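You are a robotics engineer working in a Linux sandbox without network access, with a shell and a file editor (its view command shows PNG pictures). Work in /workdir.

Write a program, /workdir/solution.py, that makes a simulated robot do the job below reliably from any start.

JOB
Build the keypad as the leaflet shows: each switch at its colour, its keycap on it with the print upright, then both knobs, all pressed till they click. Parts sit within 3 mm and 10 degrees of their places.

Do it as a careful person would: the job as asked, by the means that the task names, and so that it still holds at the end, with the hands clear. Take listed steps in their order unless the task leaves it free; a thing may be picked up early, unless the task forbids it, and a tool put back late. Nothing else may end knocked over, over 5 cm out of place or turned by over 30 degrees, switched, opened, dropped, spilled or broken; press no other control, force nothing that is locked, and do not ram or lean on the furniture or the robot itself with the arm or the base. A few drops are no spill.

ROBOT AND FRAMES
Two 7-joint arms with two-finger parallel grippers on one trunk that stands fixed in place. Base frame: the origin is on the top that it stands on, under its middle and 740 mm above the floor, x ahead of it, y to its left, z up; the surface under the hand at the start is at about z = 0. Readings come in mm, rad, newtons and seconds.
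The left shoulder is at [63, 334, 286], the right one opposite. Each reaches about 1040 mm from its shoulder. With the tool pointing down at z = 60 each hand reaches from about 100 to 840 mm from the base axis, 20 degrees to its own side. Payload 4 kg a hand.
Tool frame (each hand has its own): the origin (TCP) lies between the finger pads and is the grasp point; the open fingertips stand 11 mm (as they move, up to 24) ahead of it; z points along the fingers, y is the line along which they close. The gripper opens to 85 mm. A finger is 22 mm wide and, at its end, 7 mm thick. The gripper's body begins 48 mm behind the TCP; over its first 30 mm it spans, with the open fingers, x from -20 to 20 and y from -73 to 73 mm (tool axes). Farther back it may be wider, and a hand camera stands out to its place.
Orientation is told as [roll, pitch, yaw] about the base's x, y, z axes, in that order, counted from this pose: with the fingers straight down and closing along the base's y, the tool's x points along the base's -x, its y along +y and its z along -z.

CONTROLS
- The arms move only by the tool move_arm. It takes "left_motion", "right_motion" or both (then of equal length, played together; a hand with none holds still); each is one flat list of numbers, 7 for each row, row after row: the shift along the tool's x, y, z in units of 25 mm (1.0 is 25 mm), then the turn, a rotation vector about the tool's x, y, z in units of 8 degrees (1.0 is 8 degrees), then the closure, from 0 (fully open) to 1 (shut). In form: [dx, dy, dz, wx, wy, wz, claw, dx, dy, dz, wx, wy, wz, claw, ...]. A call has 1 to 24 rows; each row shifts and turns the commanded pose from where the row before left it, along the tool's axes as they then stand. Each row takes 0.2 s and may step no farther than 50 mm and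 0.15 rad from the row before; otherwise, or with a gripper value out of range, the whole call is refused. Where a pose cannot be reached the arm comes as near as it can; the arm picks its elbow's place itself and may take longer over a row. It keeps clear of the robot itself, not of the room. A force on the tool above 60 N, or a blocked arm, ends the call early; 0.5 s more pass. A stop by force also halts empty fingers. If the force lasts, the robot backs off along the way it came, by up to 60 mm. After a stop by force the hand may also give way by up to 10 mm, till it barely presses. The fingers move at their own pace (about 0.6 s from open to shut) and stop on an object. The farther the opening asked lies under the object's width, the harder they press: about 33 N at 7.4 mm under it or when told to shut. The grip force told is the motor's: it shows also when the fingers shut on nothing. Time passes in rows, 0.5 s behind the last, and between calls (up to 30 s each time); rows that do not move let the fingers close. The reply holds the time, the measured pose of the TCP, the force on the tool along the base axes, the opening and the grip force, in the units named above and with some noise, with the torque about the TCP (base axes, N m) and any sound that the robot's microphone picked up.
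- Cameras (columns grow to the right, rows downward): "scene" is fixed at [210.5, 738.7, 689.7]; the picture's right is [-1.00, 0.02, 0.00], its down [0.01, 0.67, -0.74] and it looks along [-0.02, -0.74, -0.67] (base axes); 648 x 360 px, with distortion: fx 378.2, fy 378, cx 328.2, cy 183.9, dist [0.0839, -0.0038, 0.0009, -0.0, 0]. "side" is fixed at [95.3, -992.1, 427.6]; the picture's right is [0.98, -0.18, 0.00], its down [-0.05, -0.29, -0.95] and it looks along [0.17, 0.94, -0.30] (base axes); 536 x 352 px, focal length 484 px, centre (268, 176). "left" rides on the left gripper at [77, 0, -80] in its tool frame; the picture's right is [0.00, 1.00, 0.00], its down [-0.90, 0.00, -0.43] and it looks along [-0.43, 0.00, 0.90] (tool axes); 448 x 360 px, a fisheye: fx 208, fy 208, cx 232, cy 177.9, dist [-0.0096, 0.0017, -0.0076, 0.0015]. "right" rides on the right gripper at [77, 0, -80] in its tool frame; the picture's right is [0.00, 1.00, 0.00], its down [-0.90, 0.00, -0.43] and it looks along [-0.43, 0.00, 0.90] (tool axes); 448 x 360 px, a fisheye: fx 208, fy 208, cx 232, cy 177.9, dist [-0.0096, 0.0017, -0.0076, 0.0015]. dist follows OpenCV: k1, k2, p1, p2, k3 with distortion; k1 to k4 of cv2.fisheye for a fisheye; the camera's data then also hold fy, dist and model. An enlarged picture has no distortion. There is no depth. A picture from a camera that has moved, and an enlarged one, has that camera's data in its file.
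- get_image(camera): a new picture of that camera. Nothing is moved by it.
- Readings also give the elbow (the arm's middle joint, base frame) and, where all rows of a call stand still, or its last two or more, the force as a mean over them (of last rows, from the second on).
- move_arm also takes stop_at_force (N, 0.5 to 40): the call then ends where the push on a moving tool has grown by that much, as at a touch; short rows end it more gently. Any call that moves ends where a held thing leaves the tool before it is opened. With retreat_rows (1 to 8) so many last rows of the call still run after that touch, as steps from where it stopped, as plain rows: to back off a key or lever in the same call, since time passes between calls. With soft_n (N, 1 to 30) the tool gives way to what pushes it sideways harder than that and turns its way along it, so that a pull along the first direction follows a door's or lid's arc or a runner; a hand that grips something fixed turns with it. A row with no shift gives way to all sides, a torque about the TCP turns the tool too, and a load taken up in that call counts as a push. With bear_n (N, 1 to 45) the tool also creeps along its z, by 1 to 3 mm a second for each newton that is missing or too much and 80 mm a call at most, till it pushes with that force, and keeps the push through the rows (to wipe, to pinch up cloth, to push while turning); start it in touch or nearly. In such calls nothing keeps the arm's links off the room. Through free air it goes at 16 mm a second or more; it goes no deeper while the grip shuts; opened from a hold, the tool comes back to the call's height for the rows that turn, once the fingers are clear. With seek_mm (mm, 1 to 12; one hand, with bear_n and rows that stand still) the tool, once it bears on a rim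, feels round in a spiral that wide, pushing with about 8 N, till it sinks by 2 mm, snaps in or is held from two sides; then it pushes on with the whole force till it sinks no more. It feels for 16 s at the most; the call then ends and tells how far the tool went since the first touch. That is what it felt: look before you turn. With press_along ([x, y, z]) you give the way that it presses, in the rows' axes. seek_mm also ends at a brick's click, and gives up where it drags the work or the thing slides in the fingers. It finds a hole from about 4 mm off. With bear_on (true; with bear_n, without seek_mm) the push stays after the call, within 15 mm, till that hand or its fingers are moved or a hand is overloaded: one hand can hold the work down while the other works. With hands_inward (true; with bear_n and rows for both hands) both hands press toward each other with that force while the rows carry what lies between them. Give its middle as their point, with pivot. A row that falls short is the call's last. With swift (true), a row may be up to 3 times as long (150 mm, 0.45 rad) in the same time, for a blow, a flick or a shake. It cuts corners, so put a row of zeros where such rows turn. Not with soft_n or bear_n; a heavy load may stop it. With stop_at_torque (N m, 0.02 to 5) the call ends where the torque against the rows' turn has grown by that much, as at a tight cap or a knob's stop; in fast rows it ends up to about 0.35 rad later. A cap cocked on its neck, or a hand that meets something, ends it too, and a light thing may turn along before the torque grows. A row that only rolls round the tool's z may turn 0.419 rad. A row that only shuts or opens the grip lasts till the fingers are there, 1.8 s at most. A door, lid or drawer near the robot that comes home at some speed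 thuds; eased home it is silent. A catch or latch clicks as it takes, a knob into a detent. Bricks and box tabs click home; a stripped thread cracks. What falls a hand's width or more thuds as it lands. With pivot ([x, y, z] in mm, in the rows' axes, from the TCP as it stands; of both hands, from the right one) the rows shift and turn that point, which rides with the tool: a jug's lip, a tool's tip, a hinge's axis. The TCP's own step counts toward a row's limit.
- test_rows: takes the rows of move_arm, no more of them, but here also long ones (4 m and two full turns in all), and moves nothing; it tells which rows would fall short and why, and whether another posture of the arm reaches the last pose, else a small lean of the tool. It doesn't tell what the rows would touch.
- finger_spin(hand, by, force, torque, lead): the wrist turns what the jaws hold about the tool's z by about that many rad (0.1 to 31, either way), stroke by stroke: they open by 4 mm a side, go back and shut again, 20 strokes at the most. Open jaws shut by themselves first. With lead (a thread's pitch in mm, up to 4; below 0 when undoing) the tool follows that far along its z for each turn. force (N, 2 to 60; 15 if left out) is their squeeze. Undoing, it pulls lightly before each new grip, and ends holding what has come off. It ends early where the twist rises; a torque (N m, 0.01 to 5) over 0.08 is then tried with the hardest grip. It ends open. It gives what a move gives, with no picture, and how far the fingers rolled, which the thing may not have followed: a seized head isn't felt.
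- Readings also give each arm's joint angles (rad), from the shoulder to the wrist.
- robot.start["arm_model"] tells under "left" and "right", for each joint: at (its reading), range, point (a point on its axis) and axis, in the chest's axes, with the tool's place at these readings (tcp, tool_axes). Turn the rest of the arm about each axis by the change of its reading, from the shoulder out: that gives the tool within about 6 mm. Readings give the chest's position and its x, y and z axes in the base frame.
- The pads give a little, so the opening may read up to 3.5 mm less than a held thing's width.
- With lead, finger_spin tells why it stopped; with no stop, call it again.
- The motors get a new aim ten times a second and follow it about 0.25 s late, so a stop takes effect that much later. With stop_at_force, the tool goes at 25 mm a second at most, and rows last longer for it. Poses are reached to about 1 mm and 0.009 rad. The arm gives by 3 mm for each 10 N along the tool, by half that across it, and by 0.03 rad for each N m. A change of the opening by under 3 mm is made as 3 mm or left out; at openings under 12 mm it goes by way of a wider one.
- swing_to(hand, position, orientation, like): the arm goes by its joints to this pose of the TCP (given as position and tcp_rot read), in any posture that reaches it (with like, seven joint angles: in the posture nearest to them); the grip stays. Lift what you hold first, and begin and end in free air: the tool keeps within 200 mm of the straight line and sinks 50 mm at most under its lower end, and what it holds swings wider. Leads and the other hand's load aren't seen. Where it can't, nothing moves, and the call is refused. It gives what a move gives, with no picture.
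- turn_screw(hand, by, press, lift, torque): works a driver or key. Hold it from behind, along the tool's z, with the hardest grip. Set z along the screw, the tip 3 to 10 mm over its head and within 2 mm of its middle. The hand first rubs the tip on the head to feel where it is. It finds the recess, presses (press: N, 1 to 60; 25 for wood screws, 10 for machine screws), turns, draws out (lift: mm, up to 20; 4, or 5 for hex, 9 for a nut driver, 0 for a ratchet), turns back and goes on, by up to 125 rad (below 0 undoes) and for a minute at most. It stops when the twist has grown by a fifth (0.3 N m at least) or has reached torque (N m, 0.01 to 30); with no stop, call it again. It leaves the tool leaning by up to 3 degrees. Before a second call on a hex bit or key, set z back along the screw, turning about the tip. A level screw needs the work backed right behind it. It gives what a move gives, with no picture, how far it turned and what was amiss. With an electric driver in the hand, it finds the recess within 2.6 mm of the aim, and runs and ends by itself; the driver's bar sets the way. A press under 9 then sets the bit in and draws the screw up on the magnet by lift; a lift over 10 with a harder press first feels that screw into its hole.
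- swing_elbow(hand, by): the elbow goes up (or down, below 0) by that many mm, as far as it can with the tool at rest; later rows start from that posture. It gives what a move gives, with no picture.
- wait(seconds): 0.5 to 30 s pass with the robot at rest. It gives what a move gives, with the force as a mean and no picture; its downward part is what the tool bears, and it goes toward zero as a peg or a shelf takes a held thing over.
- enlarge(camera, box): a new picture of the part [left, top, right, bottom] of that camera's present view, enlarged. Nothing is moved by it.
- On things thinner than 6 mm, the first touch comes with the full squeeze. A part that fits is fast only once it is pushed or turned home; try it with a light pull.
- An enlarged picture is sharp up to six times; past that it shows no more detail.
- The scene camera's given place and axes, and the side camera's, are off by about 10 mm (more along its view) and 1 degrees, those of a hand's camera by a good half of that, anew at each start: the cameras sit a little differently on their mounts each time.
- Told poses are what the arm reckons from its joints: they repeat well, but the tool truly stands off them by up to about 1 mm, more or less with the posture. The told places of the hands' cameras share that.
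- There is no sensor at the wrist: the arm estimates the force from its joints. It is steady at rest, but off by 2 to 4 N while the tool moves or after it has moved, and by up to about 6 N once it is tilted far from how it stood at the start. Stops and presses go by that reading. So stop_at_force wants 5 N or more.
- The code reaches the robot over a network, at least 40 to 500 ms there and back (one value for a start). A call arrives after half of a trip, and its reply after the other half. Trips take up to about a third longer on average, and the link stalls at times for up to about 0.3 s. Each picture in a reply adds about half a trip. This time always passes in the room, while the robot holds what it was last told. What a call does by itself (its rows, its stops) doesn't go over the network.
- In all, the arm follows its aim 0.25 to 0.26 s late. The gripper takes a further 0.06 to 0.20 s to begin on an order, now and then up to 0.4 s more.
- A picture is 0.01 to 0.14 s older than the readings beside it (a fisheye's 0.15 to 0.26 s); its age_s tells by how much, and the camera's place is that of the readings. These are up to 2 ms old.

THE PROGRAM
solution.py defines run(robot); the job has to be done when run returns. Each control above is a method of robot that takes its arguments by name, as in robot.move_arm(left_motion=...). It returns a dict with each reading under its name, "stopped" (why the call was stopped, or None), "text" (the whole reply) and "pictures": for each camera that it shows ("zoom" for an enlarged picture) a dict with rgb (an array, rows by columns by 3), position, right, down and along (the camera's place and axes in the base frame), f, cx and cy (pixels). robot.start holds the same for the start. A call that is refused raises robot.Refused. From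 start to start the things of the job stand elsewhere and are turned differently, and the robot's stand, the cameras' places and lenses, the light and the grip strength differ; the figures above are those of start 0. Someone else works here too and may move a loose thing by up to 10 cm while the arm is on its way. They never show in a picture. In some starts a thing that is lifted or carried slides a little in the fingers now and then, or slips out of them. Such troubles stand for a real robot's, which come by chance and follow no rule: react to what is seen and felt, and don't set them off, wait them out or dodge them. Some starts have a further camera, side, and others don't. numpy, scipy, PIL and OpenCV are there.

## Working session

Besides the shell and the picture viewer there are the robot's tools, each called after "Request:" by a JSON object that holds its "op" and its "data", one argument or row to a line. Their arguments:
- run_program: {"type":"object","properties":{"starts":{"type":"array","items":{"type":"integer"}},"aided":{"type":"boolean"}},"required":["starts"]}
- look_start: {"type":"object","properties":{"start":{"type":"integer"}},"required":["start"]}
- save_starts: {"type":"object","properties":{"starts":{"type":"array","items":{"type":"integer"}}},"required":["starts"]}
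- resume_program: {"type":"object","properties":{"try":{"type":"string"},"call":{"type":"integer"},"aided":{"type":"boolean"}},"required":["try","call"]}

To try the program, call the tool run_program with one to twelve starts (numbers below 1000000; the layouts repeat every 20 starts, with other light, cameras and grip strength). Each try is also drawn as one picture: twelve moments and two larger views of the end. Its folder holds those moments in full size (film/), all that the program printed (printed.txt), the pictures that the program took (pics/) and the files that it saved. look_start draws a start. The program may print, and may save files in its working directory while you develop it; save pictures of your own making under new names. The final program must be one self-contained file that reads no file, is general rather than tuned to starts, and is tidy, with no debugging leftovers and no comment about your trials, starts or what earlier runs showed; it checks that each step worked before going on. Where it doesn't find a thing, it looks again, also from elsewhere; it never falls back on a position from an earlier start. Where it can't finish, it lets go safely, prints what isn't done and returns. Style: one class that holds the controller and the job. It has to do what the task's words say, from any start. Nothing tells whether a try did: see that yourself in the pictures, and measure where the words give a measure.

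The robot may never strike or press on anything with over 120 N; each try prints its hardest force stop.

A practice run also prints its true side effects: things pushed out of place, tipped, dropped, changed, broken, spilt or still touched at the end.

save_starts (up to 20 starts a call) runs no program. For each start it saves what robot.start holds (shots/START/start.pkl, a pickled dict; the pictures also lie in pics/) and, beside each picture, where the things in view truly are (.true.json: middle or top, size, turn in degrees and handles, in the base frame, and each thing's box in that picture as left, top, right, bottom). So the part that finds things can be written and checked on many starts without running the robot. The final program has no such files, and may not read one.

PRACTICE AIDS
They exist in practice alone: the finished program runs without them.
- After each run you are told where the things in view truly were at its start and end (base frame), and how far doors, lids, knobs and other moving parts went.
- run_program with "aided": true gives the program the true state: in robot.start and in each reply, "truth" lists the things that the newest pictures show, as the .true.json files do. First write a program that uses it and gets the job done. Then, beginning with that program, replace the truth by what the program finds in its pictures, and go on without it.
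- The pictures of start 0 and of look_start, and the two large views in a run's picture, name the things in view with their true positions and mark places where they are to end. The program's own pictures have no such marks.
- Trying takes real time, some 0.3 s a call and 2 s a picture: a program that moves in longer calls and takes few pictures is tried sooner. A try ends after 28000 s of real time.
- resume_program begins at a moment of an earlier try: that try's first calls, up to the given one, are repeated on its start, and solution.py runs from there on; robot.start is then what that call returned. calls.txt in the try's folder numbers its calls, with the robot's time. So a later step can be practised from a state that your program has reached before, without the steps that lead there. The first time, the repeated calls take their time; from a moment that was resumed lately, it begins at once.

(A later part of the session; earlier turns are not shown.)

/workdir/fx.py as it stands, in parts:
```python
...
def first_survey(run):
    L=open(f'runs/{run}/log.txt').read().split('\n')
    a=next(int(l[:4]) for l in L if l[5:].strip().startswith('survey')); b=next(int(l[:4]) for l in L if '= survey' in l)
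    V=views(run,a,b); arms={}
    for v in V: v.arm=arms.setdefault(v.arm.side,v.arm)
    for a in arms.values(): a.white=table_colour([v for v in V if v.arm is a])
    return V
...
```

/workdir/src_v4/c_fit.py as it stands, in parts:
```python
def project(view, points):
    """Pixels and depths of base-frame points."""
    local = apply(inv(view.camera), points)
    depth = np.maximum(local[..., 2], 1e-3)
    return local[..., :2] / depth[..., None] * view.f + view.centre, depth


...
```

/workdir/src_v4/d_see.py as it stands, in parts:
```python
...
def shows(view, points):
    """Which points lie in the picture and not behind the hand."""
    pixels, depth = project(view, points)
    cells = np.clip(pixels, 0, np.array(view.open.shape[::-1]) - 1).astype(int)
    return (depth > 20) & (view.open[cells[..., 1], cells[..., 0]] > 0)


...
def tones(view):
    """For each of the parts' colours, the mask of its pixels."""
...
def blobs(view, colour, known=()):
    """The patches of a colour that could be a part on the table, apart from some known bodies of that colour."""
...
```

Request:
{"op": "run_program", "data": {
  "starts": [24,29,30,31,33,34,35,36]
}}

```text
start 24: the program ran to its end; ended at 1211 s after 1179 calls; force stops 0; side effects: none; picture: runs/018_start24/film.png
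truly, at the start (base frame, mm): keypad case middle [284.0, 80.0, 18.0], turned -176.0 degrees; red key switch middle [436.0, 251.0, 9.0], turned 14.0 degrees; red keycap middle [321.0, -124.0, 11.0], turned -155.0 degrees; orange key switch middle [161.0, 129.0, 9.0], turned 25.0 degrees; orange keycap middle [278.0, -87.0, 11.0], turned 50.0 degrees; yellow key switch middle [390.0, 186.0, 9.0], turned 61.0 degrees; yellow keycap middle [413.0, -15.0, 5.0], turned 152.0 degrees; green key switch middle [280.0, 417.0, 9.0], turned 147.0 degrees; green keycap middle [172.0, -87.0, 5.0], turned -62.0 degrees; teal key switch middle [181.0, 224.0, 9.0], turned -101.0 degrees; teal keycap middle [167.0, -40.0, 5.0], turned -151.0 degrees; blue key switch middle [392.0, 254.0, 9.0], turned 102.0 degrees; blue keycap middle [469.0, -144.0, 5.0], turned -115.0 degrees; purple key switch middle [249.0, 301.0, 9.0], turned -98.0 degrees; purple keycap middle [215.0, -73.0, 5.0], turned 5.0 degrees; pink key switch middle [450.0, 376.0, 9.0], turned 15.0 degrees
truly, at the end (base frame, mm): keypad case middle [281.0, 77.0, 18.0], turned -175.0 degrees; red key switch middle [338.0, 57.0, 23.0], turned 96.0 degrees; red keycap middle [338.0, 57.0, 33.0], turned -174.0 degrees; orange key switch middle [316.0, 55.0, 23.0], turned 5.0 degrees; orange keycap middle [316.0, 55.0, 33.0], turned -174.0 degrees; yellow key switch middle [294.0, 53.0, 23.0], turned 95.0 degrees; yellow keycap middle [294.0, 53.0, 33.0], turned -175.0 degrees; green key switch middle [272.0, 51.0, 23.0], turned 5.0 degrees; green keycap middle [272.0, 51.0, 33.0], turned -175.0 degrees; teal key switch middle [333.0, 105.0, 23.0], turned -84.0 degrees; teal keycap middle [333.0, 105.0, 33.0], turned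 -175.0 degrees; blue key switch middle [311.0, 103.0, 23.0], turned 96.0 degrees; blue keycap middle [311.0, 103.0, 33.0], turned -175.0 degrees; purple key switch middle [289.0, 101.0, 23.0], turned -84.0 degrees; purple keycap middle [289.0, 101.0, 33.0], turned -174.0 degrees; pink key switch middle [267.0, 99.0, 23.0], turned 95.0 degrees
undone [] calls 1179 real 1062
cpu 112

start 29: the program ran to its end; ended at 1062 s after 995 calls; force stops 0; side effects: none; picture: runs/018_start29/film.png
truly, at the start (base frame, mm): keypad case middle [164.0, 165.0, 18.0], turned 88.0 degrees; red key switch middle [442.0, 305.0, 9.0], turned -9.0 degrees; red keycap middle [344.0, -16.0, 11.0], turned -94.0 degrees; orange key switch middle [293.0, 298.0, 18.0], turned -90.0 degrees; orange keycap middle [306.0, 33.0, 11.0], turned -11.0 degrees; yellow key switch middle [260.0, 152.0, 9.0], turned 37.0 degrees; yellow keycap middle [355.0, 71.0, 11.0], turned -91.0 degrees; green key switch middle [398.0, 303.0, 9.0], turned 138.0 degrees; green keycap middle [279.0, -78.0, 9.0], turned -8.0 degrees; teal key switch middle [314.0, 182.0, 9.0], turned 165.0 degrees; teal keycap middle [162.0, 21.0, 5.0], turned -38.0 degrees; blue key switch middle [337.0, 298.0, 18.0], turned -90.0 degrees; blue keycap middle [279.0, -231.0, 5.0], turned -28.0 degrees; purple key switch middle [128.0, 273.0, 9.0], turned 7.0 degrees; purple keycap middle [207.0, -66.0, 5.0], turned -125.0 degrees; pink key switch middle [423.0, 431.0, 9.0], turned 95.0 degrees
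truly, at the end (base frame, mm): keypad case middle [164.0, 161.0, 18.0], turned 87.0 degrees; red key switch middle [136.0, 108.0, 23.0], turned 88.0 degrees; red keycap middle [136.0, 108.0, 33.0], turned 87.0 degrees; orange key switch middle [137.0, 130.0, 23.0], turned -93.0 degrees; orange keycap middle [137.0, 130.0, 33.0], turned 88.0 degrees; yellow key switch middle [138.0, 152.0, 23.0], turned -2.0 degrees; yellow keycap middle [138.0, 152.0, 33.0], turned 87.0 degrees; green key switch middle [139.0, 174.0, 23.0], turned 177.0 degrees; green keycap middle [139.0, 174.0, 33.0], turned 87.0 degrees; teal key switch middle [184.0, 106.0, 23.0], turned 177.0 degrees; teal keycap middle [184.0, 106.0, 33.0], turned 87.0 degrees; blue key switch middle [185.0, 128.0, 23.0], turned -93.0 degrees; blue keycap middle [185.0, 128.0, 33.0], turned 88.0 degrees; purple key switch middle [186.0, 150.0, 23.0], turned -3.0 degrees; purple keycap middle [186.0, 150.0, 33.0], turned 87.0 degrees; pink key switch middle [187.0, 172.0, 23.0], turned 177.0 degrees
undone [] calls 995 real 945
cpu 109

start 30: the program ran to its end; ended at 978 s after 919 calls; force stops 0; side effects: none; picture: runs/018_start30/film.png
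truly, at the start (base frame, mm): keypad case middle [130.0, 92.0, 18.0], turned -172.0 degrees; red key switch middle [394.0, 251.0, 9.0], turned -80.0 degrees; red keycap middle [287.0, -102.0, 11.0], turned -87.0 degrees; orange key switch middle [186.0, 283.0, 8.0], turned 79.0 degrees; orange keycap middle [97.0, -25.0, 5.0], turned -96.0 degrees; yellow key switch middle [281.0, 138.0, 9.0], turned -124.0 degrees; yellow keycap middle [286.0, 98.0, 5.0], turned -95.0 degrees; green key switch middle [189.0, 431.0, 9.0], turned 55.0 degrees; green keycap middle [175.0, -107.0, 5.0], turned 2.0 degrees; teal key switch middle [244.0, 204.0, 9.0], turned 108.0 degrees; teal keycap middle [289.0, 42.0, 5.0], turned -38.0 degrees; blue key switch middle [367.0, 337.0, 9.0], turned 105.0 degrees; blue keycap middle [282.0, -162.0, 11.0], turned 156.0 degrees; purple key switch middle [243.0, 342.0, 18.0], turned -90.0 degrees; purple keycap middle [243.0, -102.0, 11.0], turned -2.0 degrees; pink key switch middle [392.0, 428.0, 9.0], turned 170.0 degrees
truly, at the end (base frame, mm): keypad case middle [129.0, 88.0, 18.0], turned -174.0 degrees; red key switch middle [186.0, 68.0, 23.0], turned -84.0 degrees; red keycap middle [186.0, 68.0, 33.0], turned -174.0 degrees; orange key switch middle [164.0, 66.0, 23.0], turned 96.0 degrees; orange keycap middle [164.0, 66.0, 33.0], turned -174.0 degrees; yellow key switch middle [142.0, 64.0, 23.0], turned -84.0 degrees; yellow keycap middle [142.0, 64.0, 33.0], turned -174.0 degrees; green key switch middle [120.0, 62.0, 23.0], turned -84.0 degrees; green keycap middle [120.0, 62.0, 33.0], turned -174.0 degrees; teal key switch middle [181.0, 116.0, 23.0], turned 96.0 degrees; teal keycap middle [181.0, 116.0, 33.0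], turned -174.0 degrees; blue key switch middle [159.0, 114.0, 23.0], turned 6.0 degrees; blue keycap middle [159.0, 114.0, 33.0], turned -174.0 degrees; purple key switch middle [137.0, 112.0, 23.0], turned -84.0 degrees; purple keycap middle [137.0, 112.0, 33.0], turned -174.0 degrees; pink key switch middle [115.0, 109.0, 23.0], turned 96.0 degrees
undone [] calls 919 real 893
cpu 114

start 31: the program ran to its end; ended at 823 s after 847 calls; force stops 0; side effects: none; picture: runs/018_start31/film.png
truly, at the start (base frame, mm): keypad case middle [322.0, 128.0, 18.0], turned -88.0 degrees; red key switch middle [432.0, 257.0, 9.0], turned -169.0 degrees; red keycap middle [347.0, -140.0, 11.0], turned 107.0 degrees; orange key switch middle [255.0, 277.0, 8.0], turned -84.0 degrees; orange keycap middle [236.0, -42.0, 5.0], turned 107.0 degrees; yellow key switch middle [376.0, 235.0, 9.0], turned -153.0 degrees; yellow keycap middle [482.0, 127.0, 5.0], turned -161.0 degrees; green key switch middle [159.0, 351.0, 9.0], turned 41.0 degrees; green keycap middle [255.0, -207.0, 5.0], turned -27.0 degrees; teal key switch middle [217.0, 274.0, 9.0], turned 170.0 degrees; teal keycap middle [216.0, 75.0, 5.0], turned -139.0 degrees; blue key switch middle [337.0, 298.0, 18.0], turned -90.0 degrees; blue keycap middle [410.0, -222.0, 5.0], turned -171.0 degrees; purple key switch middle [293.0, 342.0, 18.0], turned -90.0 degrees; purple keycap middle [190.0, -66.0, 5.0], turned -101.0 degrees; pink key switch middle [237.0, 416.0, 9.0], turned -28.0 degrees
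truly, at the end (base frame, mm): keypad case middle [318.0, 127.0, 18.0], turned -86.0 degrees; red key switch middle [340.0, 183.0, 23.0], turned -176.0 degrees; red keycap middle [340.0, 183.0, 33.0], turned -86.0 degrees; orange key switch middle [341.0, 161.0, 23.0], turned -176.0 degrees; orange keycap middle [341.0, 161.0, 33.0], turned -86.0 degrees; yellow key switch middle [343.0, 139.0, 23.0], turned -176.0 degrees; yellow keycap middle [343.0, 139.0, 33.0], turned -86.0 degrees; green key switch middle [344.0, 117.0, 23.0], turned -86.0 degrees; green keycap middle [344.0, 117.0, 33.0], turned -86.0 degrees; teal key switch middle [292.0, 179.0, 23.0], turned -176.0 degrees; teal keycap middle [292.0, 179.0, 33.0], turned -86.0 degrees; blue key switch middle [293.0, 157.0, 23.0], turned -86.0 degrees; blue keycap middle [293.0, 157.0, 33.0], turned -86.0 degrees; purple key switch middle [295.0, 136.0, 23.0], turned -86.0 degrees; purple keycap middle [295.0, 136.0, 33.0], turned -87.0 degrees; pink key switch middle [296.0, 114.0, 23.0], turned -86.0 degrees
undone [] calls 847 real 780
cpu 76

start 33: the program ran to its end; ended at 1044 s after 1000 calls; force stops 0; side effects: none; picture: runs/018_start33/film.png
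truly, at the start (base frame, mm): keypad case middle [172.0, 60.0, 18.0], turned 168.0 degrees; red key switch middle [338.0, 226.0, 18.0], turned -91.0 degrees; red keycap middle [439.0, -165.0, 5.0], turned -51.0 degrees; orange key switch middle [293.0, 169.0, 18.0], turned -124.0 degrees; orange keycap middle [227.0, -123.0, 5.0], turned -86.0 degrees; yellow key switch middle [350.0, 117.0, 13.0], turned -104.0 degrees; yellow keycap middle [403.0, -91.0, 5.0], turned 49.0 degrees; green key switch middle [122.0, 277.0, 9.0], turned -152.0 degrees; green keycap middle [128.0, -118.0, 5.0], turned 99.0 degrees; teal key switch middle [179.0, 152.0, 9.0], turned 171.0 degrees; teal keycap middle [190.0, -67.0, 5.0], turned -154.0 degrees; blue key switch middle [417.0, 138.0, 9.0], turned 107.0 degrees; blue keycap middle [419.0, -214.0, 5.0], turned 75.0 degrees; purple key switch middle [294.0, 226.0, 18.0], turned -91.0 degrees; purple keycap middle [293.0, -152.0, 11.0], turned -2.0 degrees; pink key switch middle [282.0, 363.0, 9.0], turned -175.0 degrees
truly, at the end (base frame, mm): keypad case middle [171.0, 60.0, 18.0], turned 167.0 degrees; red key switch middle [218.0, 24.0, 23.0], turned -103.0 degrees; red keycap middle [218.0, 24.0, 33.0], turned 167.0 degrees; orange key switch middle [197.0, 29.0, 23.0], turned -103.0 degrees; orange keycap middle [197.0, 29.0, 33.0], turned 167.0 degrees; yellow key switch middle [175.0, 34.0, 23.0], turned -103.0 degrees; yellow keycap middle [175.0, 34.0, 33.0], turned 167.0 degrees; green key switch middle [154.0, 39.0, 23.0], turned -103.0 degrees; green keycap middle [154.0, 39.0, 33.0], turned 167.0 degrees; teal key switch middle [229.0, 71.0, 23.0], turned 167.0 degrees; teal keycap middle [229.0, 71.0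, 33.0], turned 167.0 degrees; blue key switch middle [208.0, 76.0, 23.0], turned 77.0 degrees; blue keycap middle [208.0, 76.0, 33.0], turned 167.0 degrees; purple key switch middle [186.0, 80.0, 23.0], turned -103.0 degrees; purple keycap middle [186.0, 80.0, 33.0], turned 167.0 degrees; pink key switch middle [165.0, 85.0, 23.0], turned 167.0 degrees
undone [] calls 1000 real 937
cpu 90

start 34: the program ran to its end; ended at 962 s after 1321 calls; force stops 0; side effects: none; picture: runs/018_start34/film.png
truly, at the start (base frame, mm): keypad case middle [298.0, 125.0, 18.0], turned -94.0 degrees; red key switch middle [334.0, 363.0, 18.0], turned -93.0 degrees; red keycap middle [435.0, -95.0, 5.0], turned 161.0 degrees; orange key switch middle [212.0, 249.0, 9.0], turned 131.0 degrees; orange keycap middle [134.0, -40.0, 5.0], turned -19.0 degrees; yellow key switch middle [462.0, 204.0, 9.0], turned 171.0 degrees; yellow keycap middle [324.0, -87.0, 11.0], turned -176.0 degrees; green key switch middle [314.0, 453.0, 8.0], turned -100.0 degrees; green keycap middle [254.0, -192.0, 11.0], turned 16.0 degrees; teal key switch middle [267.0, 264.0, 13.0], turned 81.0 degrees; teal keycap middle [215.0, 103.0, 5.0], turned -111.0 degrees; blue key switch middle [332.0, 319.0, 18.0], turned -93.0 degrees; blue keycap middle [393.0, -130.0, 5.0], turned -8.0 degrees; purple key switch middle [228.0, 290.0, 9.0], turned 19.0 degrees; purple keycap middle [277.0, -142.0, 11.0], turned -7.0 degrees; pink key switch middle [425.0, 283.0, 9.0], turned -152.0 degrees
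truly, at the end (base frame, mm): keypad case middle [296.0, 124.0, 18.0], turned -93.0 degrees; red key switch middle [324.0, 176.0, 23.0], turned -93.0 degrees; red keycap middle [324.0, 176.0, 33.0], turned -93.0 degrees; orange key switch middle [323.0, 154.0, 23.0], turned 177.0 degrees; orange keycap middle [323.0, 154.0, 33.0], turned -93.0 degrees; yellow key switch middle [322.0, 132.0, 23.0], turned 177.0 degrees; yellow keycap middle [322.0, 132.0, 33.0], turned -93.0 degrees; green key switch middle [314.0, 453.0, 8.0], turned -100.0 degrees; green keycap middle [254.0, -192.0, 11.0], turned 16.0 degrees; teal key switch middle [276.0, 179.0, 23.0], turned 87.0 degrees; teal keycap middle [276.0, 179.0, 33.0], turned -93.0 degrees; blue key switch middle [275.0, 157.0, 23.0], turned -93.0 degrees; blue keycap middle [275.0, 157.0, 33.0], turned -93.0 degrees; purple key switch middle [274.0, 135.0, 23.0], turned -3.0 degrees; purple keycap middle [274.0, 135.0, 33.0], turned -93.0 degrees; pink key switch middle [272.0, 113.0, 23.0], turned 177.0 degrees
undone ['green-switch', 'green-keycap'] calls 1321 real 924
cpu 70

start 35: the program ran to its end; ended at 5358 s after 5563 calls; force stops 0; side effects: kp switch green on the floor; picture: runs/018_start35/film.png
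truly, at the start (base frame, mm): keypad case middle [272.0, 123.0, 18.0], turned -93.0 degrees; red key switch middle [451.0, 332.0, 9.0], turned -58.0 degrees; red keycap middle [464.0, -67.0, 5.0], turned -179.0 degrees; orange key switch middle [293.0, 298.0, 18.0], turned -90.0 degrees; orange keycap middle [293.0, -58.0, 11.0], turned -4.0 degrees; yellow key switch middle [415.0, 166.0, 9.0], turned 51.0 degrees; yellow keycap middle [423.0, -5.0, 5.0], turned 180.0 degrees; green key switch middle [192.0, 308.0, 9.0], turned -144.0 degrees; green keycap middle [221.0, -167.0, 5.0], turned 85.0 degrees; teal key switch middle [307.0, 233.0, 12.0], turned 105.0 degrees; teal keycap middle [189.0, 81.0, 5.0], turned -80.0 degrees; blue key switch middle [471.0, 218.0, 9.0], turned 6.0 degrees; blue keycap middle [362.0, -171.0, 8.0], turned -145.0 degrees; purple key switch middle [320.0, 332.0, 13.0], turned -123.0 degrees; purple keycap middle [293.0, -102.0, 11.0], turned -2.0 degrees; pink key switch middle [414.0, 289.0, 9.0], turned 90.0 degrees
truly, at the end (base frame, mm): keypad case middle [347.0, 26.0, 20.0], turned -107.0 degrees; red key switch middle [388.0, 70.0, 24.0], turned -107.0 degrees; red keycap middle [464.0, -67.0, 5.0], turned -179.0 degrees; orange key switch middle [381.0, 49.0, 24.0], turned 72.0 degrees; orange keycap middle [381.0, 49.0, 34.0], turned -108.0 degrees; yellow key switch middle [374.0, 28.0, 25.0], turned -108.0 degrees; yellow keycap middle [374.0, 28.0, 34.0], turned -108.0 degrees; green key switch middle [-497.0, 634.0, -732.0], turned 54.0 degrees; green keycap middle [221.0, -167.0, 5.0], turned 85.0 degrees; teal key switch middle [342.0, 85.0, 24.0], turned -107.0 degrees; teal keycap middle [342.0, 85.0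, 33.0], turned -108.0 degrees; blue key switch middle [335.0, 64.0, 24.0], turned 72.0 degrees; blue keycap middle [335.0, 64.0, 34.0], turned -108.0 degrees; purple key switch middle [329.0, 43.0, 25.0], turned 162.0 degrees; purple keycap middle [329.0, 43.0, 34.0], turned -108.0 degrees; pink key switch middle [322.0, 22.0, 25.0], turned 72.0 degrees
undone ['red-switch', 'green-switch', 'red-keycap', 'green-keycap', 'black-knob'] calls 5563 real 4197
cpu 482

start 36: the program ran to its end; ended at 1627 s after 1083 calls; force stops 0; side effects: none; picture: runs/018_start36/film.png
truly, at the start (base frame, mm): keypad case middle [272.0, 175.0, 18.0], turned 41.0 degrees; red key switch middle [373.0, 388.0, 9.0], turned 10.0 degrees; red keycap middle [397.0, -66.0, 5.0], turned -114.0 degrees; orange key switch middle [135.0, 324.0, 9.0], turned 83.0 degrees; orange keycap middle [226.0, -18.0, 5.0], turned -4.0 degrees; yellow key switch middle [389.0, 316.0, 8.0], turned -177.0 degrees; yellow keycap middle [337.0, 36.0, 11.0], turned -84.0 degrees; green key switch middle [119.0, 422.0, 9.0], turned 123.0 degrees; green keycap middle [285.0, -192.0, 5.0], turned 148.0 degrees; teal key switch middle [200.0, 339.0, 9.0], turned 103.0 degrees; teal keycap middle [153.0, 171.0, 5.0], turned 156.0 degrees; blue key switch middle [317.0, 347.0, 13.0], turned 82.0 degrees; blue keycap middle [210.0, -202.0, 5.0], turned 51.0 degrees; purple key switch middle [293.0, 392.0, 18.0], turned -90.0 degrees; purple keycap middle [275.0, -109.0, 11.0], turned -170.0 degrees; pink key switch middle [354.0, 447.0, 13.0], turned -138.0 degrees
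truly, at the end (base frame, mm): keypad case middle [270.0, 171.0, 18.0], turned 42.0 degrees; red key switch middle [213.0, 153.0, 23.0], turned 132.0 degrees; red keycap middle [213.0, 153.0, 33.0], turned 42.0 degrees; orange key switch middle [229.0, 168.0, 23.0], turned 42.0 degrees; orange keycap middle [229.0, 168.0, 33.0], turned 42.0 degrees; yellow key switch middle [245.0, 183.0, 23.0], turned 42.0 degrees; yellow keycap middle [245.0, 183.0, 33.0], turned 42.0 degrees; green key switch middle [262.0, 197.0, 23.0], turned 42.0 degrees; green keycap middle [262.0, 197.0, 33.0], turned 42.0 degrees; teal key switch middle [245.0, 118.0, 23.0], turned 132.0 degrees; teal keycap middle [245.0, 118.0, 33.0], turned 42.0 degrees; blue key switch middle [261.0, 132.0, 23.0], turned -48.0 degrees; blue keycap middle [261.0, 132.0, 33.0], turned 42.0 degrees; purple key switch middle [278.0, 147.0, 23.0], turned -48.0 degrees; purple keycap middle [278.0, 147.0, 33.0], turned 42.0 degrees; pink key switch middle [294.0, 162.0, 23.0], turned -138.0 degrees
undone [] calls 1083 real 1230
cpu 107
```

```bash
cd /workdir && python sm.py runs/018_start* | cut -c1-300
```

```text
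== runs/018_start24 short 0 undone [] calls 1179 real 1062
cpu 112
   plain: Ld1.0 Rd1.4 Rd0.8 Rd0.9 Rd1.2 Rd1.0 Ld0.9 Ld0.2 Ld0.8 Ld0.4 Ld1.1 Ld1.6 Rd0.6*40 Rd2.0*40 Rd1.5*40
   251 green-switch  i i L15 P i L d1.5 *25
   569 green-keycap  i L {stopped in row 3 (left hand): SLIP} T! i L15 P i L d0.1 *25
   719 purple-keycap  i L {stopped in row 13 (left hand): SLIP} IN! i L30 P i L30 P {stopped in row 13 (left hand): SLIP} i L30 P i L23 IN! P S! i R15 P i R30 P i R45 P i R d1.2 *25
== runs/018_start29 short 0 undone [] calls 995 real 945
cpu 109
   plain: Rd1.0 Rd1.2 Rd1.4 Rd0.0 Rd1.6 Ld0.2 Rd1.0 Rd0.6 Rd1.4 Rd0.4
   110 red-switch  i i R T! i i i L P i R d1.3 *25
   214 orange-switch  i i i R d4.5 d0.7 *25
   269 yellow-switch  i R d4.9 d1.3 *25
   410 purple-switch  i R15 P i R d1.2 *25
   470 pink-switch  i L P i R d1.4 *25
   569 orange-keycap  i R IN! P i R d0.8 *25
   637 yellow-keycap  i R IN! P i R d1.4 *25
   705 green-keycap  i L25 P i R d0.6 *25
== runs/018_start30 short 0 undone [] calls 919 real 893
cpu 114
   plain: Rd0.1 Rd-0.1 Rd1.5 Rd1.1 Rd0.3 Rd0.3 Ld0.7 Rd0.5 Rd0.1 Rd0.5 Rd0.2 Rd0.8 Rd0.7
   151 orange-switch  i R30 P i R d2.3 *25
   250 green-switch  i i L30 P i R d0.4 *25
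   359 blue-switch  i L P i R d0.8 *25
   458 pink-switch  i i L P i R d0.9 *25
   575 orange-keycap  i R15 P i R d0.0 *40
== runs/018_start31 short 3 undone [] calls 847 real 780
cpu 76
   plain: Ld1.2 Rd1.5 Rd1.2 Rd0.8 Rd2.6*40 Ld0.4 Ld1.7 Ld1.0 Ld0.9 Rd1.1 Rd2.3 Rd0.8 Rd1.0 Rd1.1
   146 orange-switch  i i R30 P i R37 d2.3 *25
   252 green-switch  i R15 P i R d0.9 *25
   417 pink-switch  i L30 P i L d1.3 *25
   725 pink-keycap  i R T! i R22 d1.0 *25
== runs/018_start33 short 8 undone [] calls 1000 real 937
cpu 90
   plain: Rd1.4 Rd0.9 Rd1.6 Rd0.8 Rd0.5 Rd0.2 Ld0.2 Ld0.6 Ld1.1 Ld0.7 Ld1.5 Ld1.4 Rd0.6 Rd1.7
   221 green-switch  i R15 P i R d1.3 *25
   289 teal-switch  I! S! i R d1.0 *25
   483 pink-switch  i L15 P i R d1.5 *25
   803 pink-keycap  i R {stopped in row 2 (right hand): SLIP} IN! i R30 P i R45 P i R d0.7 *25
== runs/018_start34 short 0 undone ['green-switch', 'green-keycap'] calls 1321 real 924
cpu 70
   plain: Rd2.2 Rd0.4 Rd1.2 Rd0.4 Rd1.1 Ld1.2 Ld0.1 Ld0.4 Rd1.6 Rd0.6 Rd-0.0 Rd1.0
   109 red-switch  i i L {stopped in row 2 (left hand): SLIP} IN! i R d1.5 *25
   253 green-switch  i S! S! FAIL!
   434 green-switch  S! S! FAIL!
   750 green-switch  S! S! FAIL!
   923 red-keycap  i R IN! P i R d0.8 *25
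   1214 black-knob  i i R d0.9 *25 {heard: pop} *
   1253 black-knob  i R IN! P i R d0.7 *25
== runs/018_start35 short 22 undone ['red-switch', 'green-switch', 'red-keycap', 'green-keycap', 'black-knob'] calls 5563 real 4197
cpu 482
   plain: Ld1.1 Rd0.4 Rd0.1 Ld1.1 Ld0.7
   110 red-switch  i i L *7 d3.3 IN! i R {stopped in row 3 (right hand): SLIP} T! i R {stopped in row 3 (right hand): SLIP} T! i R {stopped in row 3 (right hand): SLIP} T! i R SC! {stopped in row 4 (right hand): SLIP} IN! S! I! S! I! i i C! R8 {stopped in row 3 (right hand): SLIP} T! I! S! i i C! R5
   1023 red-switch  i R {stopped in row 3 (right hand): SLIP} T! i R {stopped in row 3 (right hand): SLIP} T! i L30 P {stopped in row 2 (left hand): SLIP} I! S! I! I! I! I! S! i R {stopped in row 3 (right hand): SLIP} T! I! S! S! i R {stopped in row 3 (right hand): SLIP} T! S! i R {stopped in row 3 
   2671 orange-switch  i i L15 P i L P i L P i i L P i L P S! i R30 P i R37 d0.2 *25
   2975 yellow-switch  i i i R {stopped in row 7 (right hand): SLIP} IN! i I! S! i R P i R36 d-0.0 *25
   3176 green-switch  S! S! FAIL!
   3351 green-switch  S! S! FAIL!
   3517 teal-switch  i i i L30 P i L36 d1.7 *25
   3633 purple-switch  i L P i L30 P i L38 d1.5 *25
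   3726 pink-switch  i i L T! i L d1.4 *25
   3789 red-switch  i L {stopped in row 3 (left hand): SLIP} T! i L {stopped in row 3 (left hand): SLIP} T! i L {stopped in row 3 (left hand): SLIP} T! i L {stopped in row 3 (left hand): SLIP} T! i L SC! {heard: thud} IN! S! i R T! i L T! i C! C! FAIL!
   4052 green-switch  S! S! FAIL!
   4293 teal-keycap  i R {stopped in row 2 (right hand): SLIP} IN! I! S! S! i i FAIL!
   4542 teal-keycap  S! S! i i R IN! P i R30 P i R15 P i R d0.1 *25
   4846 blue-keycap  i R P i R d0.5 *25
   4977 black-knob  i i L d1.6 tips! *25
   5028 black-knob  S! I! S! FAIL!
   5202 black-knob  S! S! I! FAIL!
   5381 black-knob  S! S! I! FAIL!
== runs/018_start36 short 6 undone [] calls 1083 real 1230
cpu 107
   plain: Rd1.0 Ld0.3 Ld0.8 Rd0.0 Rd0.4 Rd0.0*40 Rd0.2 Ld1.0 Ld1.0 Rd0.4*40
   110 red-switch  i L P i R d1.3 *25
   177 orange-switch  i i R30 P i R d3.0 *25
   245 yellow-switch  i i L P i L30 P i R36 d0.9 *25
   349 green-switch  i L30 P i R d1.1 *25
   451 blue-switch  i R T! i L29 d0.5 *25
   701 green-keycap  i R {stopped in row 5 (right hand): SLIP} IN! i i R15 P i R45 P i R d0.5 *25
   902 purple-keycap  i L IN! P i L d0.8 *25
   1040 black-knob  i R d0.8 tips! *40
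```

```bash
cd /workdir && awk '$1>=105 && $1<=200' runs/018_start35/log.txt | cut -c1-210 | head -90
```

```text
 110   . fit_case ([271.9 123.3   1.3   0.2  -0.2 -93. ] 0.92)
 110  = survey -> True
 110  fit red-switch
 113   SW swing_to left [ 0.2 -0.1  0.6  1.7  0.   1.5  0.3] -> [-0.4 -0.1  0.   1.7 -0.   1.5  0.4] [37.1, 326.0, 706.0] None
 120   . identify (keycap [463.4 -67.    0.2  -0.   -0.    0.6] 0.96)
 120   . print_upright 0.69
 120   = inspect red@[463. -67.   3.] keycap T0 -> True
 130   . identify (switch [450.1 331.5  -0.5  -0.   -0.   32. ] 0.85)
 130   = inspect red@[450. 332.   8.] switch T0 -> True
 132   = choose red@[450. 332.   8.] switch T0 red-switch -> PLAN left red lean0 yaw-58 open26 cost0.0 held[  -0.     0.    34.8 -127.3  127.3    0. ] spin90 goal[299. 176.  50.] gl0 T0
 132   take PLAN left red lean0 yaw-58 open26 cost0.0 held[  -0.     0.    34.8 -127.3  127.3    0. ] spin90 goal[299. 176.  50.] gl0 T0
 142    > left [449.5, 332.2, 35.2] F [0.1, -0.5, 1.6] w 25.6 7 []
 142    = feel left [ 450.2  331.8   34.6 -157.4   87.3   -0. ] -> 0.98
 144    = seen_in_hand left -> ([   0.7   -0.1   35.4   -0.5 -179.3   -1.1] 0.87)
 145   = take -> True
 145   insert left red-switch 90
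 148    . fit_case ([271.4 123.2   0.3  -0.2  -0.1 -93.1] 0.96)
 150    . fit_case ([271.6 123.2   0.2  -0.   -0.  -93. ] 0.91)
 151    = seen_in_hand left -> ([   0.7   -0.1   35.4   -0.7 -179.4   -1. ] 0.89)
 153    > left [300.3, 176.0, 52.8] F [0.8, 0.6, -0.7] w 4.0 7 ['heard: snap', 'stopped in row 11 (lef']
 153    = feel left [ 299.4  176.5   47.1  123.9 -130.5    0.1] 7 1.00 -> 5.83
 154   = insert -> False
 160   . identify (switch [300.1 175.6  14.   -0.    0.   -3.2] 0.83)
 160   = inspect red@[300. 176.  23.] switch T0 -> True
 164   SW swing_to left [-1.5 -0.1 -1.   1.7 -0.1  1.5  0.5] -> [-0.5 -0.1 -0.1  1.7 -0.   1.5  0.4] [37.9, 324.9, 705.9] None
 166   = choose red@[300. 176.  23.] switch T0 red-switch -> PLAN right red lean0 yaw-3 open26 cost0.0 held[  -0.    -0.    34.8 -180.     0.     0. ] spin90 goal[299. 176.  49.] gl0 T0
 166   take PLAN right red lean0 yaw-3 open26 cost0.0 held[  -0.    -0.    34.8 -180.     0.     0. ] spin90 goal[299. 176.  49.] gl0 T0
 176    > right [300.9, 175.3, 48.7] F [1.0, 0.5, -0.9] w 25.9 7 []
 176    = feel right [300.1 175.3  48.8 179.9  -4.8  -0. ] -> 0.78
 178    = seen_in_hand right -> ([  -0.9   -0.    35.6   -0.1 -179.1   -0.2] 0.85)
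 179    > right [300.9, 175.4, 81.9] F [1.1, 1.6, 0.4] w 0.0  ['stopped in row 3 (right hand): the held thing left the tool; the commanded pose is now the measured one']
 180   = take -> False
 186   . identify (switch [299.6 175.1  14.1   0.    0.   -3.2] 0.83)
 186   = inspect red@[300. 175.  23.] switch T0 -> True
 188   = choose red@[300. 175.  23.] switch T0 red-switch -> PLAN right red lean0 yaw-3 open26 cost0.0 held[  0.    0.   34.8 180.   -0.    0. ] spin90 goal[299. 176.  49.] gl0 T0
 188   take PLAN right red lean0 yaw-3 open26 cost0.0 held[  0.    0.   34.8 180.   -0.    0. ] spin90 goal[299. 176.  49.] gl0 T0
 197    > right [299.4, 174.4, 48.5] F [0.3, 0.5, 0.9] w 25.9 7 []
 197    = feel right [ 299.6  175.1   48.8 -179.9    4.6    0. ] -> 0.75
 199    = seen_in_hand right -> ([   0.2    0.    35.     0.  -179.    -0. ] 0.77)
 200    > right [299.3, 174.6, 82.1] F [0.9, -0.3, 1.7] w 0.0  ['stopped in row 3 (right hand): the held thing left the tool; the commanded pose is now the measured one']
```

```bash
cd /workdir && awk '$1>=250 && $1<=350' runs/018_start34/log.txt | cut -c1-210 | head -50; cat rv.py; cat fx.py
```

```text
 250    > right [323.5, 132.5, 48.1] F [-0.2, -0.8, 2.2] w 13.7 25 ['heard: snap', 'stopped in row 13 (rig']
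 250    = feel right [ 323.7  132.7   23.2 -131.9 -122.3   -0.3] 25 1.20 -> 24.90
 252   = insert -> True
 253   = is_in right yellow-switch -> True
 253  = fit -> True
 253  fit green-switch
 261   . identify (keycap [ 253.6 -191.5    6.6   -0.    -0.    16.4] 0.95)
 261   . print_upright 0.52
 261   = inspect green@[ 254. -192.   10.] keycap T0 -> True
 261   survey ((210 -15) (80 -15) (80 30) (190 30))
 264    SW swing_to right [ 0.9 -0.2  1.1  1.7  0.2  1.5  0.1] -> [-0.4 -0.1  0.   1.7  0.   1.5  0.4] [38.2, -327.2, 706.0] None
 267    SW swing_to left [-0.2 -0.  -0.6  1.7 -0.1  1.7 -0.4] -> [ 0.2 -0.  -0.2  1.7 -0.1  1.7 -0.4] [43.0, 340.1, 706.0] None
 310    SW swing_to right [-0.  -0.  -0.4  1.7 -0.1  1.7 -0.4] -> [ 0.3 -0.  -0.1  1.7 -0.1  1.7 -0.4] [44.1, -340.0, 705.8] None
 348    . fit_case ([298.7 123.6   1.8   0.1  -0.2 -94.5] 0.75)
 348   = survey -> True
 348   survey ((290 -25) (140 -30) (40 5) (140 20))
from off import *
def views(run,a=0,b=10**9):
    out=[]
    for p in pickle.load(open(f'/workdir/runs/{run}/views.pkl','rb')):
        if a<=p['call']<=b:
            p['rgb']=cv2.imdecode(p['jpg'],1); v=mkview(p); v.p=p; v.call=p['call']; out.append(v)
    return out
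def sheet(vs,name,cols=4,size=300):
    ims=[]
    for v in vs:
        im=cv2.resize(getattr(v,'im',v.rgb[:,:,::-1]),(size,size),interpolation=cv2.INTER_AREA); cv2.putText(im,f"{v.call} {v.arm.side[0]}",(4,16),0,0.55,(0,255,255),2); ims.append(im)
    while len(ims)%cols: ims.append(ims[0]*0)
    cv2.imwrite(f'/workdir/v/{name}.png',np.vstack([np.hstack(ims[i:i+cols]) for i in range(0,len(ims),cols)]))
if __name__=='__main__':
    vs=[v for r in sys.argv[2:] for v in views(sys.argv[1],*map(int,r.split('-')))]
    sheet(vs,'s',min(len(vs),5),260)
from rv import *
def first_survey(run):
    L=open(f'runs/{run}/log.txt').read().split('\n')
    a=next(int(l[:4]) for l in L if l[5:].strip().startswith('survey')); b=next(int(l[:4]) for l in L if '= survey' in l)
    V=views(run,a,b); arms={}
    for v in V: v.arm=arms.setdefault(v.arm.side,v.arm)
    for a in arms.values(): a.white=table_colour([v for v in V if v.arm is a])
    return V
def ortho(V,k=0.55):
    xs,ys=np.arange(760,-60,-1/k),np.arange(620,-560,-1/k); pts=np.stack([*np.meshgrid(xs,ys,indexing='ij'),np.zeros((len(xs),len(ys)))],-1)
    im=np.zeros(pts.shape,np.uint8); best=np.zeros(pts.shape[:2])
    for v in V:
        d=pts-v.eye; q=shows(v,pts)*(-d[...,2]/norm(d,axis=2)); s=sample(v.rgb,project(v,pts)[0]); m=q>best; im[m]=s[m]; best=np.maximum(best,q)
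    return im[:,:,::-1].copy(),lambda p:(int((620-p[1])*k),int((760-p[0])*k))
def outline(im,P,body,z,col):
    g=grid(np.arange(-60,760,4),np.arange(-560,620,4),[z]); g=g[depth_in(body,g)>0]
    if len(g)>2: cv2.polylines(im,[cv2.convexHull(np.array([P(p) for p in g]))],True,col,1)
if __name__=='__main__':
    ims=[]
    for run in sys.argv[1:]:
        V=first_survey(run); case,_=find_case(V,()); pts=stereo_points(V); F,W=find_obstacles(pts,case); im,P=ortho(V)
        for b in F+ROBOT_BODY[:2]: outline(im,P,b,10,(0,0,255)); outline(im,P,b,100,(255,0,255))
        for p in pts[pts[:,2]>28]: cv2.circle(im,P(p),1,(0,255,255) if p[2]>70 else (255,255,0),-1)
        cv2.putText(im,run,(4,16),0,0.6,(0,255,255),2); ims.append(im)
    cv2.imwrite('v/s.png',np.vstack([np.hstack(ims[i:i+2]) for i in range(0,len(ims),2)]))
```

```bash
cd /workdir && cat > a5.py <<'P'
from fx import *
run=sys.argv[1]; pt=np.array(eval(sys.argv[2]),float); colour=sys.argv[3]
V=first_survey(run); ims=[]
for v in V:
    if shows(v,pt[None]).all():
        px=project(v,pt[None])[0][0]; b=[(x.place.round(),round(x.area),x.whole) for x in blobs(v,colour) if norm(x.place-pt)<40]
        print(v.call,v.arm.side,px.round(),v.eye.round(),b)
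        c=cv2.getRectSubPix(v.rgb,(100,100),tuple(map(float,px))); m=cv2.getRectSubPix(tones(v)[colour]*255,(100,100),tuple(map(float,px)))
        ims.append(np.vstack([cv2.resize(c[:,:,::-1],(200,200)),cv2.resize(np.dstack([m]*3),(200,200))]))
print(V[0].rgb.shape)
cv2.imwrite('v/s.png',np.hstack(ims))
P
python a5.py 018_start34 "[314,453,8]" green
```

```text
32 left [345. 335.] [345. 211. 436.] []
40 left [258. 335.] [345.  80. 436.] []
72 right [ 56. 334.] [ 355. -210.  442.] []
80 right [141. 334.] [354. -80. 441.] []
(448, 448, 3)
```

View /workdir/v/s.png

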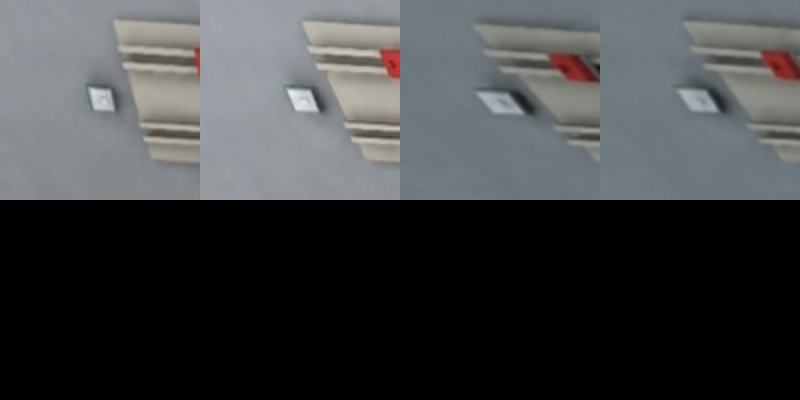

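```bash
cd /workdir && awk '$1>=1238 && $1<=1256' runs/018_start34/log.txt | cut -c1-200; echo; awk '$1>=1062 && $1<=1083' runs/018_start36/log.txt | cut -c1-200; grep -c pop runs/01[5-8]*/log.txt | grep -v ':0'
```

```text
1238    > right [461.3, 109.3, 29.3] F [-1.0, 0.3, 0.9] w 30.0 7 []
1238    = feel right [ 461.4  109.    29.3  -39.5 -175.6    0. ] -> 0.32
1240    = seen_in_hand right -> ([ -0.2   0.   29.1  -0.  179.6   0.2] 0.80)
1241   = take -> True
1241   insert right black-knob 90
1244    . fit_case ([295.7 124.    0.2  -0.2  -0.2 -93.4] 0.87)
1246    . fit_case ([295.8 123.6   0.3  -0.2  -0.3 -93.4] 0.85)
1247    = seen_in_hand right -> ([ -0.2   0.   29.1  -0.1 179.6   0. ] 0.82)
1249    > right [316.7, 73.2, 55.9] F [0.4, 0.7, 1.9] w 19.9 7 ['stopped in row 17 (rig']
1249    = feel right [316.5  72.7  52.5  51.7 172.3  -0.5] 7 1.00 -> 3.43
1250    > right [316.1, 73.0, 46.2] F [-1.0, -0.8, 1.7] w 19.9 25 ['heard: snap', 'stopped in row 19 (rig']
1250    = feel right [316.7  73.2  29.9  51.9 172.2  -0.7] 25 1.20 -> 16.31
1251    > right [316.1, 73.0, 46.1] F [-0.6, -0.3, 0.8] w 28.9  ['heard: pop']
1252    > right [316.8, 72.9, 72.2] F [-0.9, -0.3, -0.3] w 28.9  ['heard: snap']
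1252   = insert -> True
1253   = is_in right black-knob -> True
1253  = fit -> True
1253  fit black-knob

1063    . fit_case ([270.2 171.9   0.1   0.4  -0.7  42.4] 0.70)
1065    . fit_case ([270.  172.   -0.3   0.4  -0.8  42.4] 0.70)
1066    = seen_in_hand right -> ([ -0.1   0.1  29.    0.  179.1  -0.2] 0.86)
1068    > right [322.6, 187.7, 55.5] F [0.1, 0.1, 0.7] w 19.2 7 ['stopped in row 17 (rig']
1068    = feel right [ 322.6  187.5   52.2 -167.4  -65.    -1.2] 7 1.00 -> 3.27
1069    > right [323.6, 188.0, 51.9] F [1.1, 0.1, 1.4] w 19.5 25 ['stopped in row 16 (rig']
1069    = feel right [ 322.6  187.7   29.5 -167.4  -65.3   -0.9] 25 1.20 -> 22.42
1070    > right [323.9, 188.6, 46.8] F [1.4, -0.5, 2.3] w 19.2 40 ['stopped in row 19 (rig']
1070    = feel right [ 323.6  188.    11.9 -167.3  -65.2   -1.4] 40 1.80 -> 34.91
1072   = insert -> True
1073   = is_in right black-knob -> True
1073   press_with_tips right black-knob
1076    > right [322.9, 187.6, 66.6] F [-0.4, 0.4, 1.3] w 0.0 25 ['stopped in row 17 (rig']
1076    = feel right [ 322.6  187.2   45.1 -167.4  -65.1   -1.2] 25 1.20 -> 21.46
1077    > right [322.6, 187.2, 65.4] F [-0.9, -1.2, 4.9] w 0.0 40 ['heard: snap', 'stopped in row 16 (rig']
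1077    = feel right [ 322.9  187.6   26.6 -167.4  -65.1   -1.1] 40 1.80 -> 38.80
1080   = is_in right black-knob -> True
1080  = fit -> True
runs/018_start34/log.txt:1
```

```bash
cd /workdir && grep -B7 "= insert -> False" runs/018_start{29,34,36}/log.txt | grep -E "seen_in_hand|insert|fit_case" | cut -c14-170 | head -50
```

```text
t29/log.txt- 590    = seen_in_hand right -> ([   0.6   -0.    27.3    0.1 -178.8    0.4] 0.85)
t29/log.txt- 591   insert right orange-keycap 0
t29/log.txt- 595    . fit_case ([164.2 163.3   0.4   0.   -0.3  87.5] 0.77)
t29/log.txt- 597    . fit_case ([164.6 163.5   0.2   0.2  -0.2  87.5] 0.70)
t29/log.txt- 598    = seen_in_hand right -> ([   0.6    0.    30.3    0.  -178.5    0.2] 0.86)
t29/log.txt: 598   = insert -> False
t29/log.txt- 658    = seen_in_hand right -> ([   0.4   -0.    26.7    0.3 -178.6    0.3] 0.87)
t29/log.txt- 659   insert right yellow-keycap 0
t29/log.txt- 663    . fit_case ([164.3 163.2   0.2   0.   -0.4  87.7] 0.78)
t29/log.txt- 665    . fit_case ([164.5 163.3   0.5   0.1  -0.6  87.7] 0.69)
t29/log.txt- 666    = seen_in_hand right -> ([   0.4    0.    29.6    0.1 -178.5    0.2] 0.82)
t29/log.txt: 666   = insert -> False
t34/log.txt- 139    = seen_in_hand left -> ([   0.     0.    35.1    0.2 -179.6   -0. ] 0.80)
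t34/log.txt- 140   insert left red-switch 90
t34/log.txt- 143    . fit_case ([298.7 124.6   1.   -0.2  -0.2 -94.2] 0.96)
t34/log.txt: 145   = insert -> False
t34/log.txt- 943    = seen_in_hand right -> ([ -0.   -0.1  27.3   0.2 179.7  -0.6] 0.74)
t34/log.txt- 944   insert right red-keycap 0
t34/log.txt- 948    . fit_case ([296.4 125.    0.9  -0.    0.1 -94.2] 0.72)
t34/log.txt- 950    . fit_case ([296.4 124.5  -0.3   0.2   0.3 -94.1] 0.71)
t34/log.txt- 951    = seen_in_hand right -> ([  -0.     0.    24.4   -0.  -178.8   -0. ] 0.66)
t34/log.txt: 951   = insert -> False
t34/log.txt-1273    = seen_in_hand right -> ([ -0.1  -0.   29.4  -0.  179.6   0. ] 0.81)
t34/log.txt-1274   insert right black-knob 90
t34/log.txt-1277    . fit_case ([295.4 123.7  -0.4  -0.   -0.3 -93.3] 0.86)
t34/log.txt-1279    . fit_case ([295.4 123.7   0.3  -0.   -0.2 -93.4] 0.87)
t34/log.txt-1280    = seen_in_hand right -> ([ -0.1   0.   28.1  -0.  179.6  -0.2] 0.85)
t34/log.txt:1280   = insert -> False
t36/log.txt- 724    = seen_in_hand right -> ([ -0.7  -0.   27.1  -0.  179.6  -0.4] 0.93)
t36/log.txt- 725   insert right green-keycap 0
t36/log.txt: 728   = insert -> False
t36/log.txt- 922    = seen_in_hand left -> ([  0.3   0.1  25.8   0.5 178.7  -0.7] 0.85)
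t36/log.txt- 923   insert left purple-keycap 0
t36/log.txt- 927    . fit_case ([270.7 172.4   0.1   0.3  -0.2  42.4] 0.76)
t36/log.txt- 929    . fit_case ([271.1 172.2  -0.1   0.1  -0.3  42.4] 0.73)
t36/log.txt- 930    = seen_in_hand left -> ([   0.3   -0.1   26.8    0.6 -178.9    0.6] 0.76)
t36/log.txt: 930   = insert -> False
```

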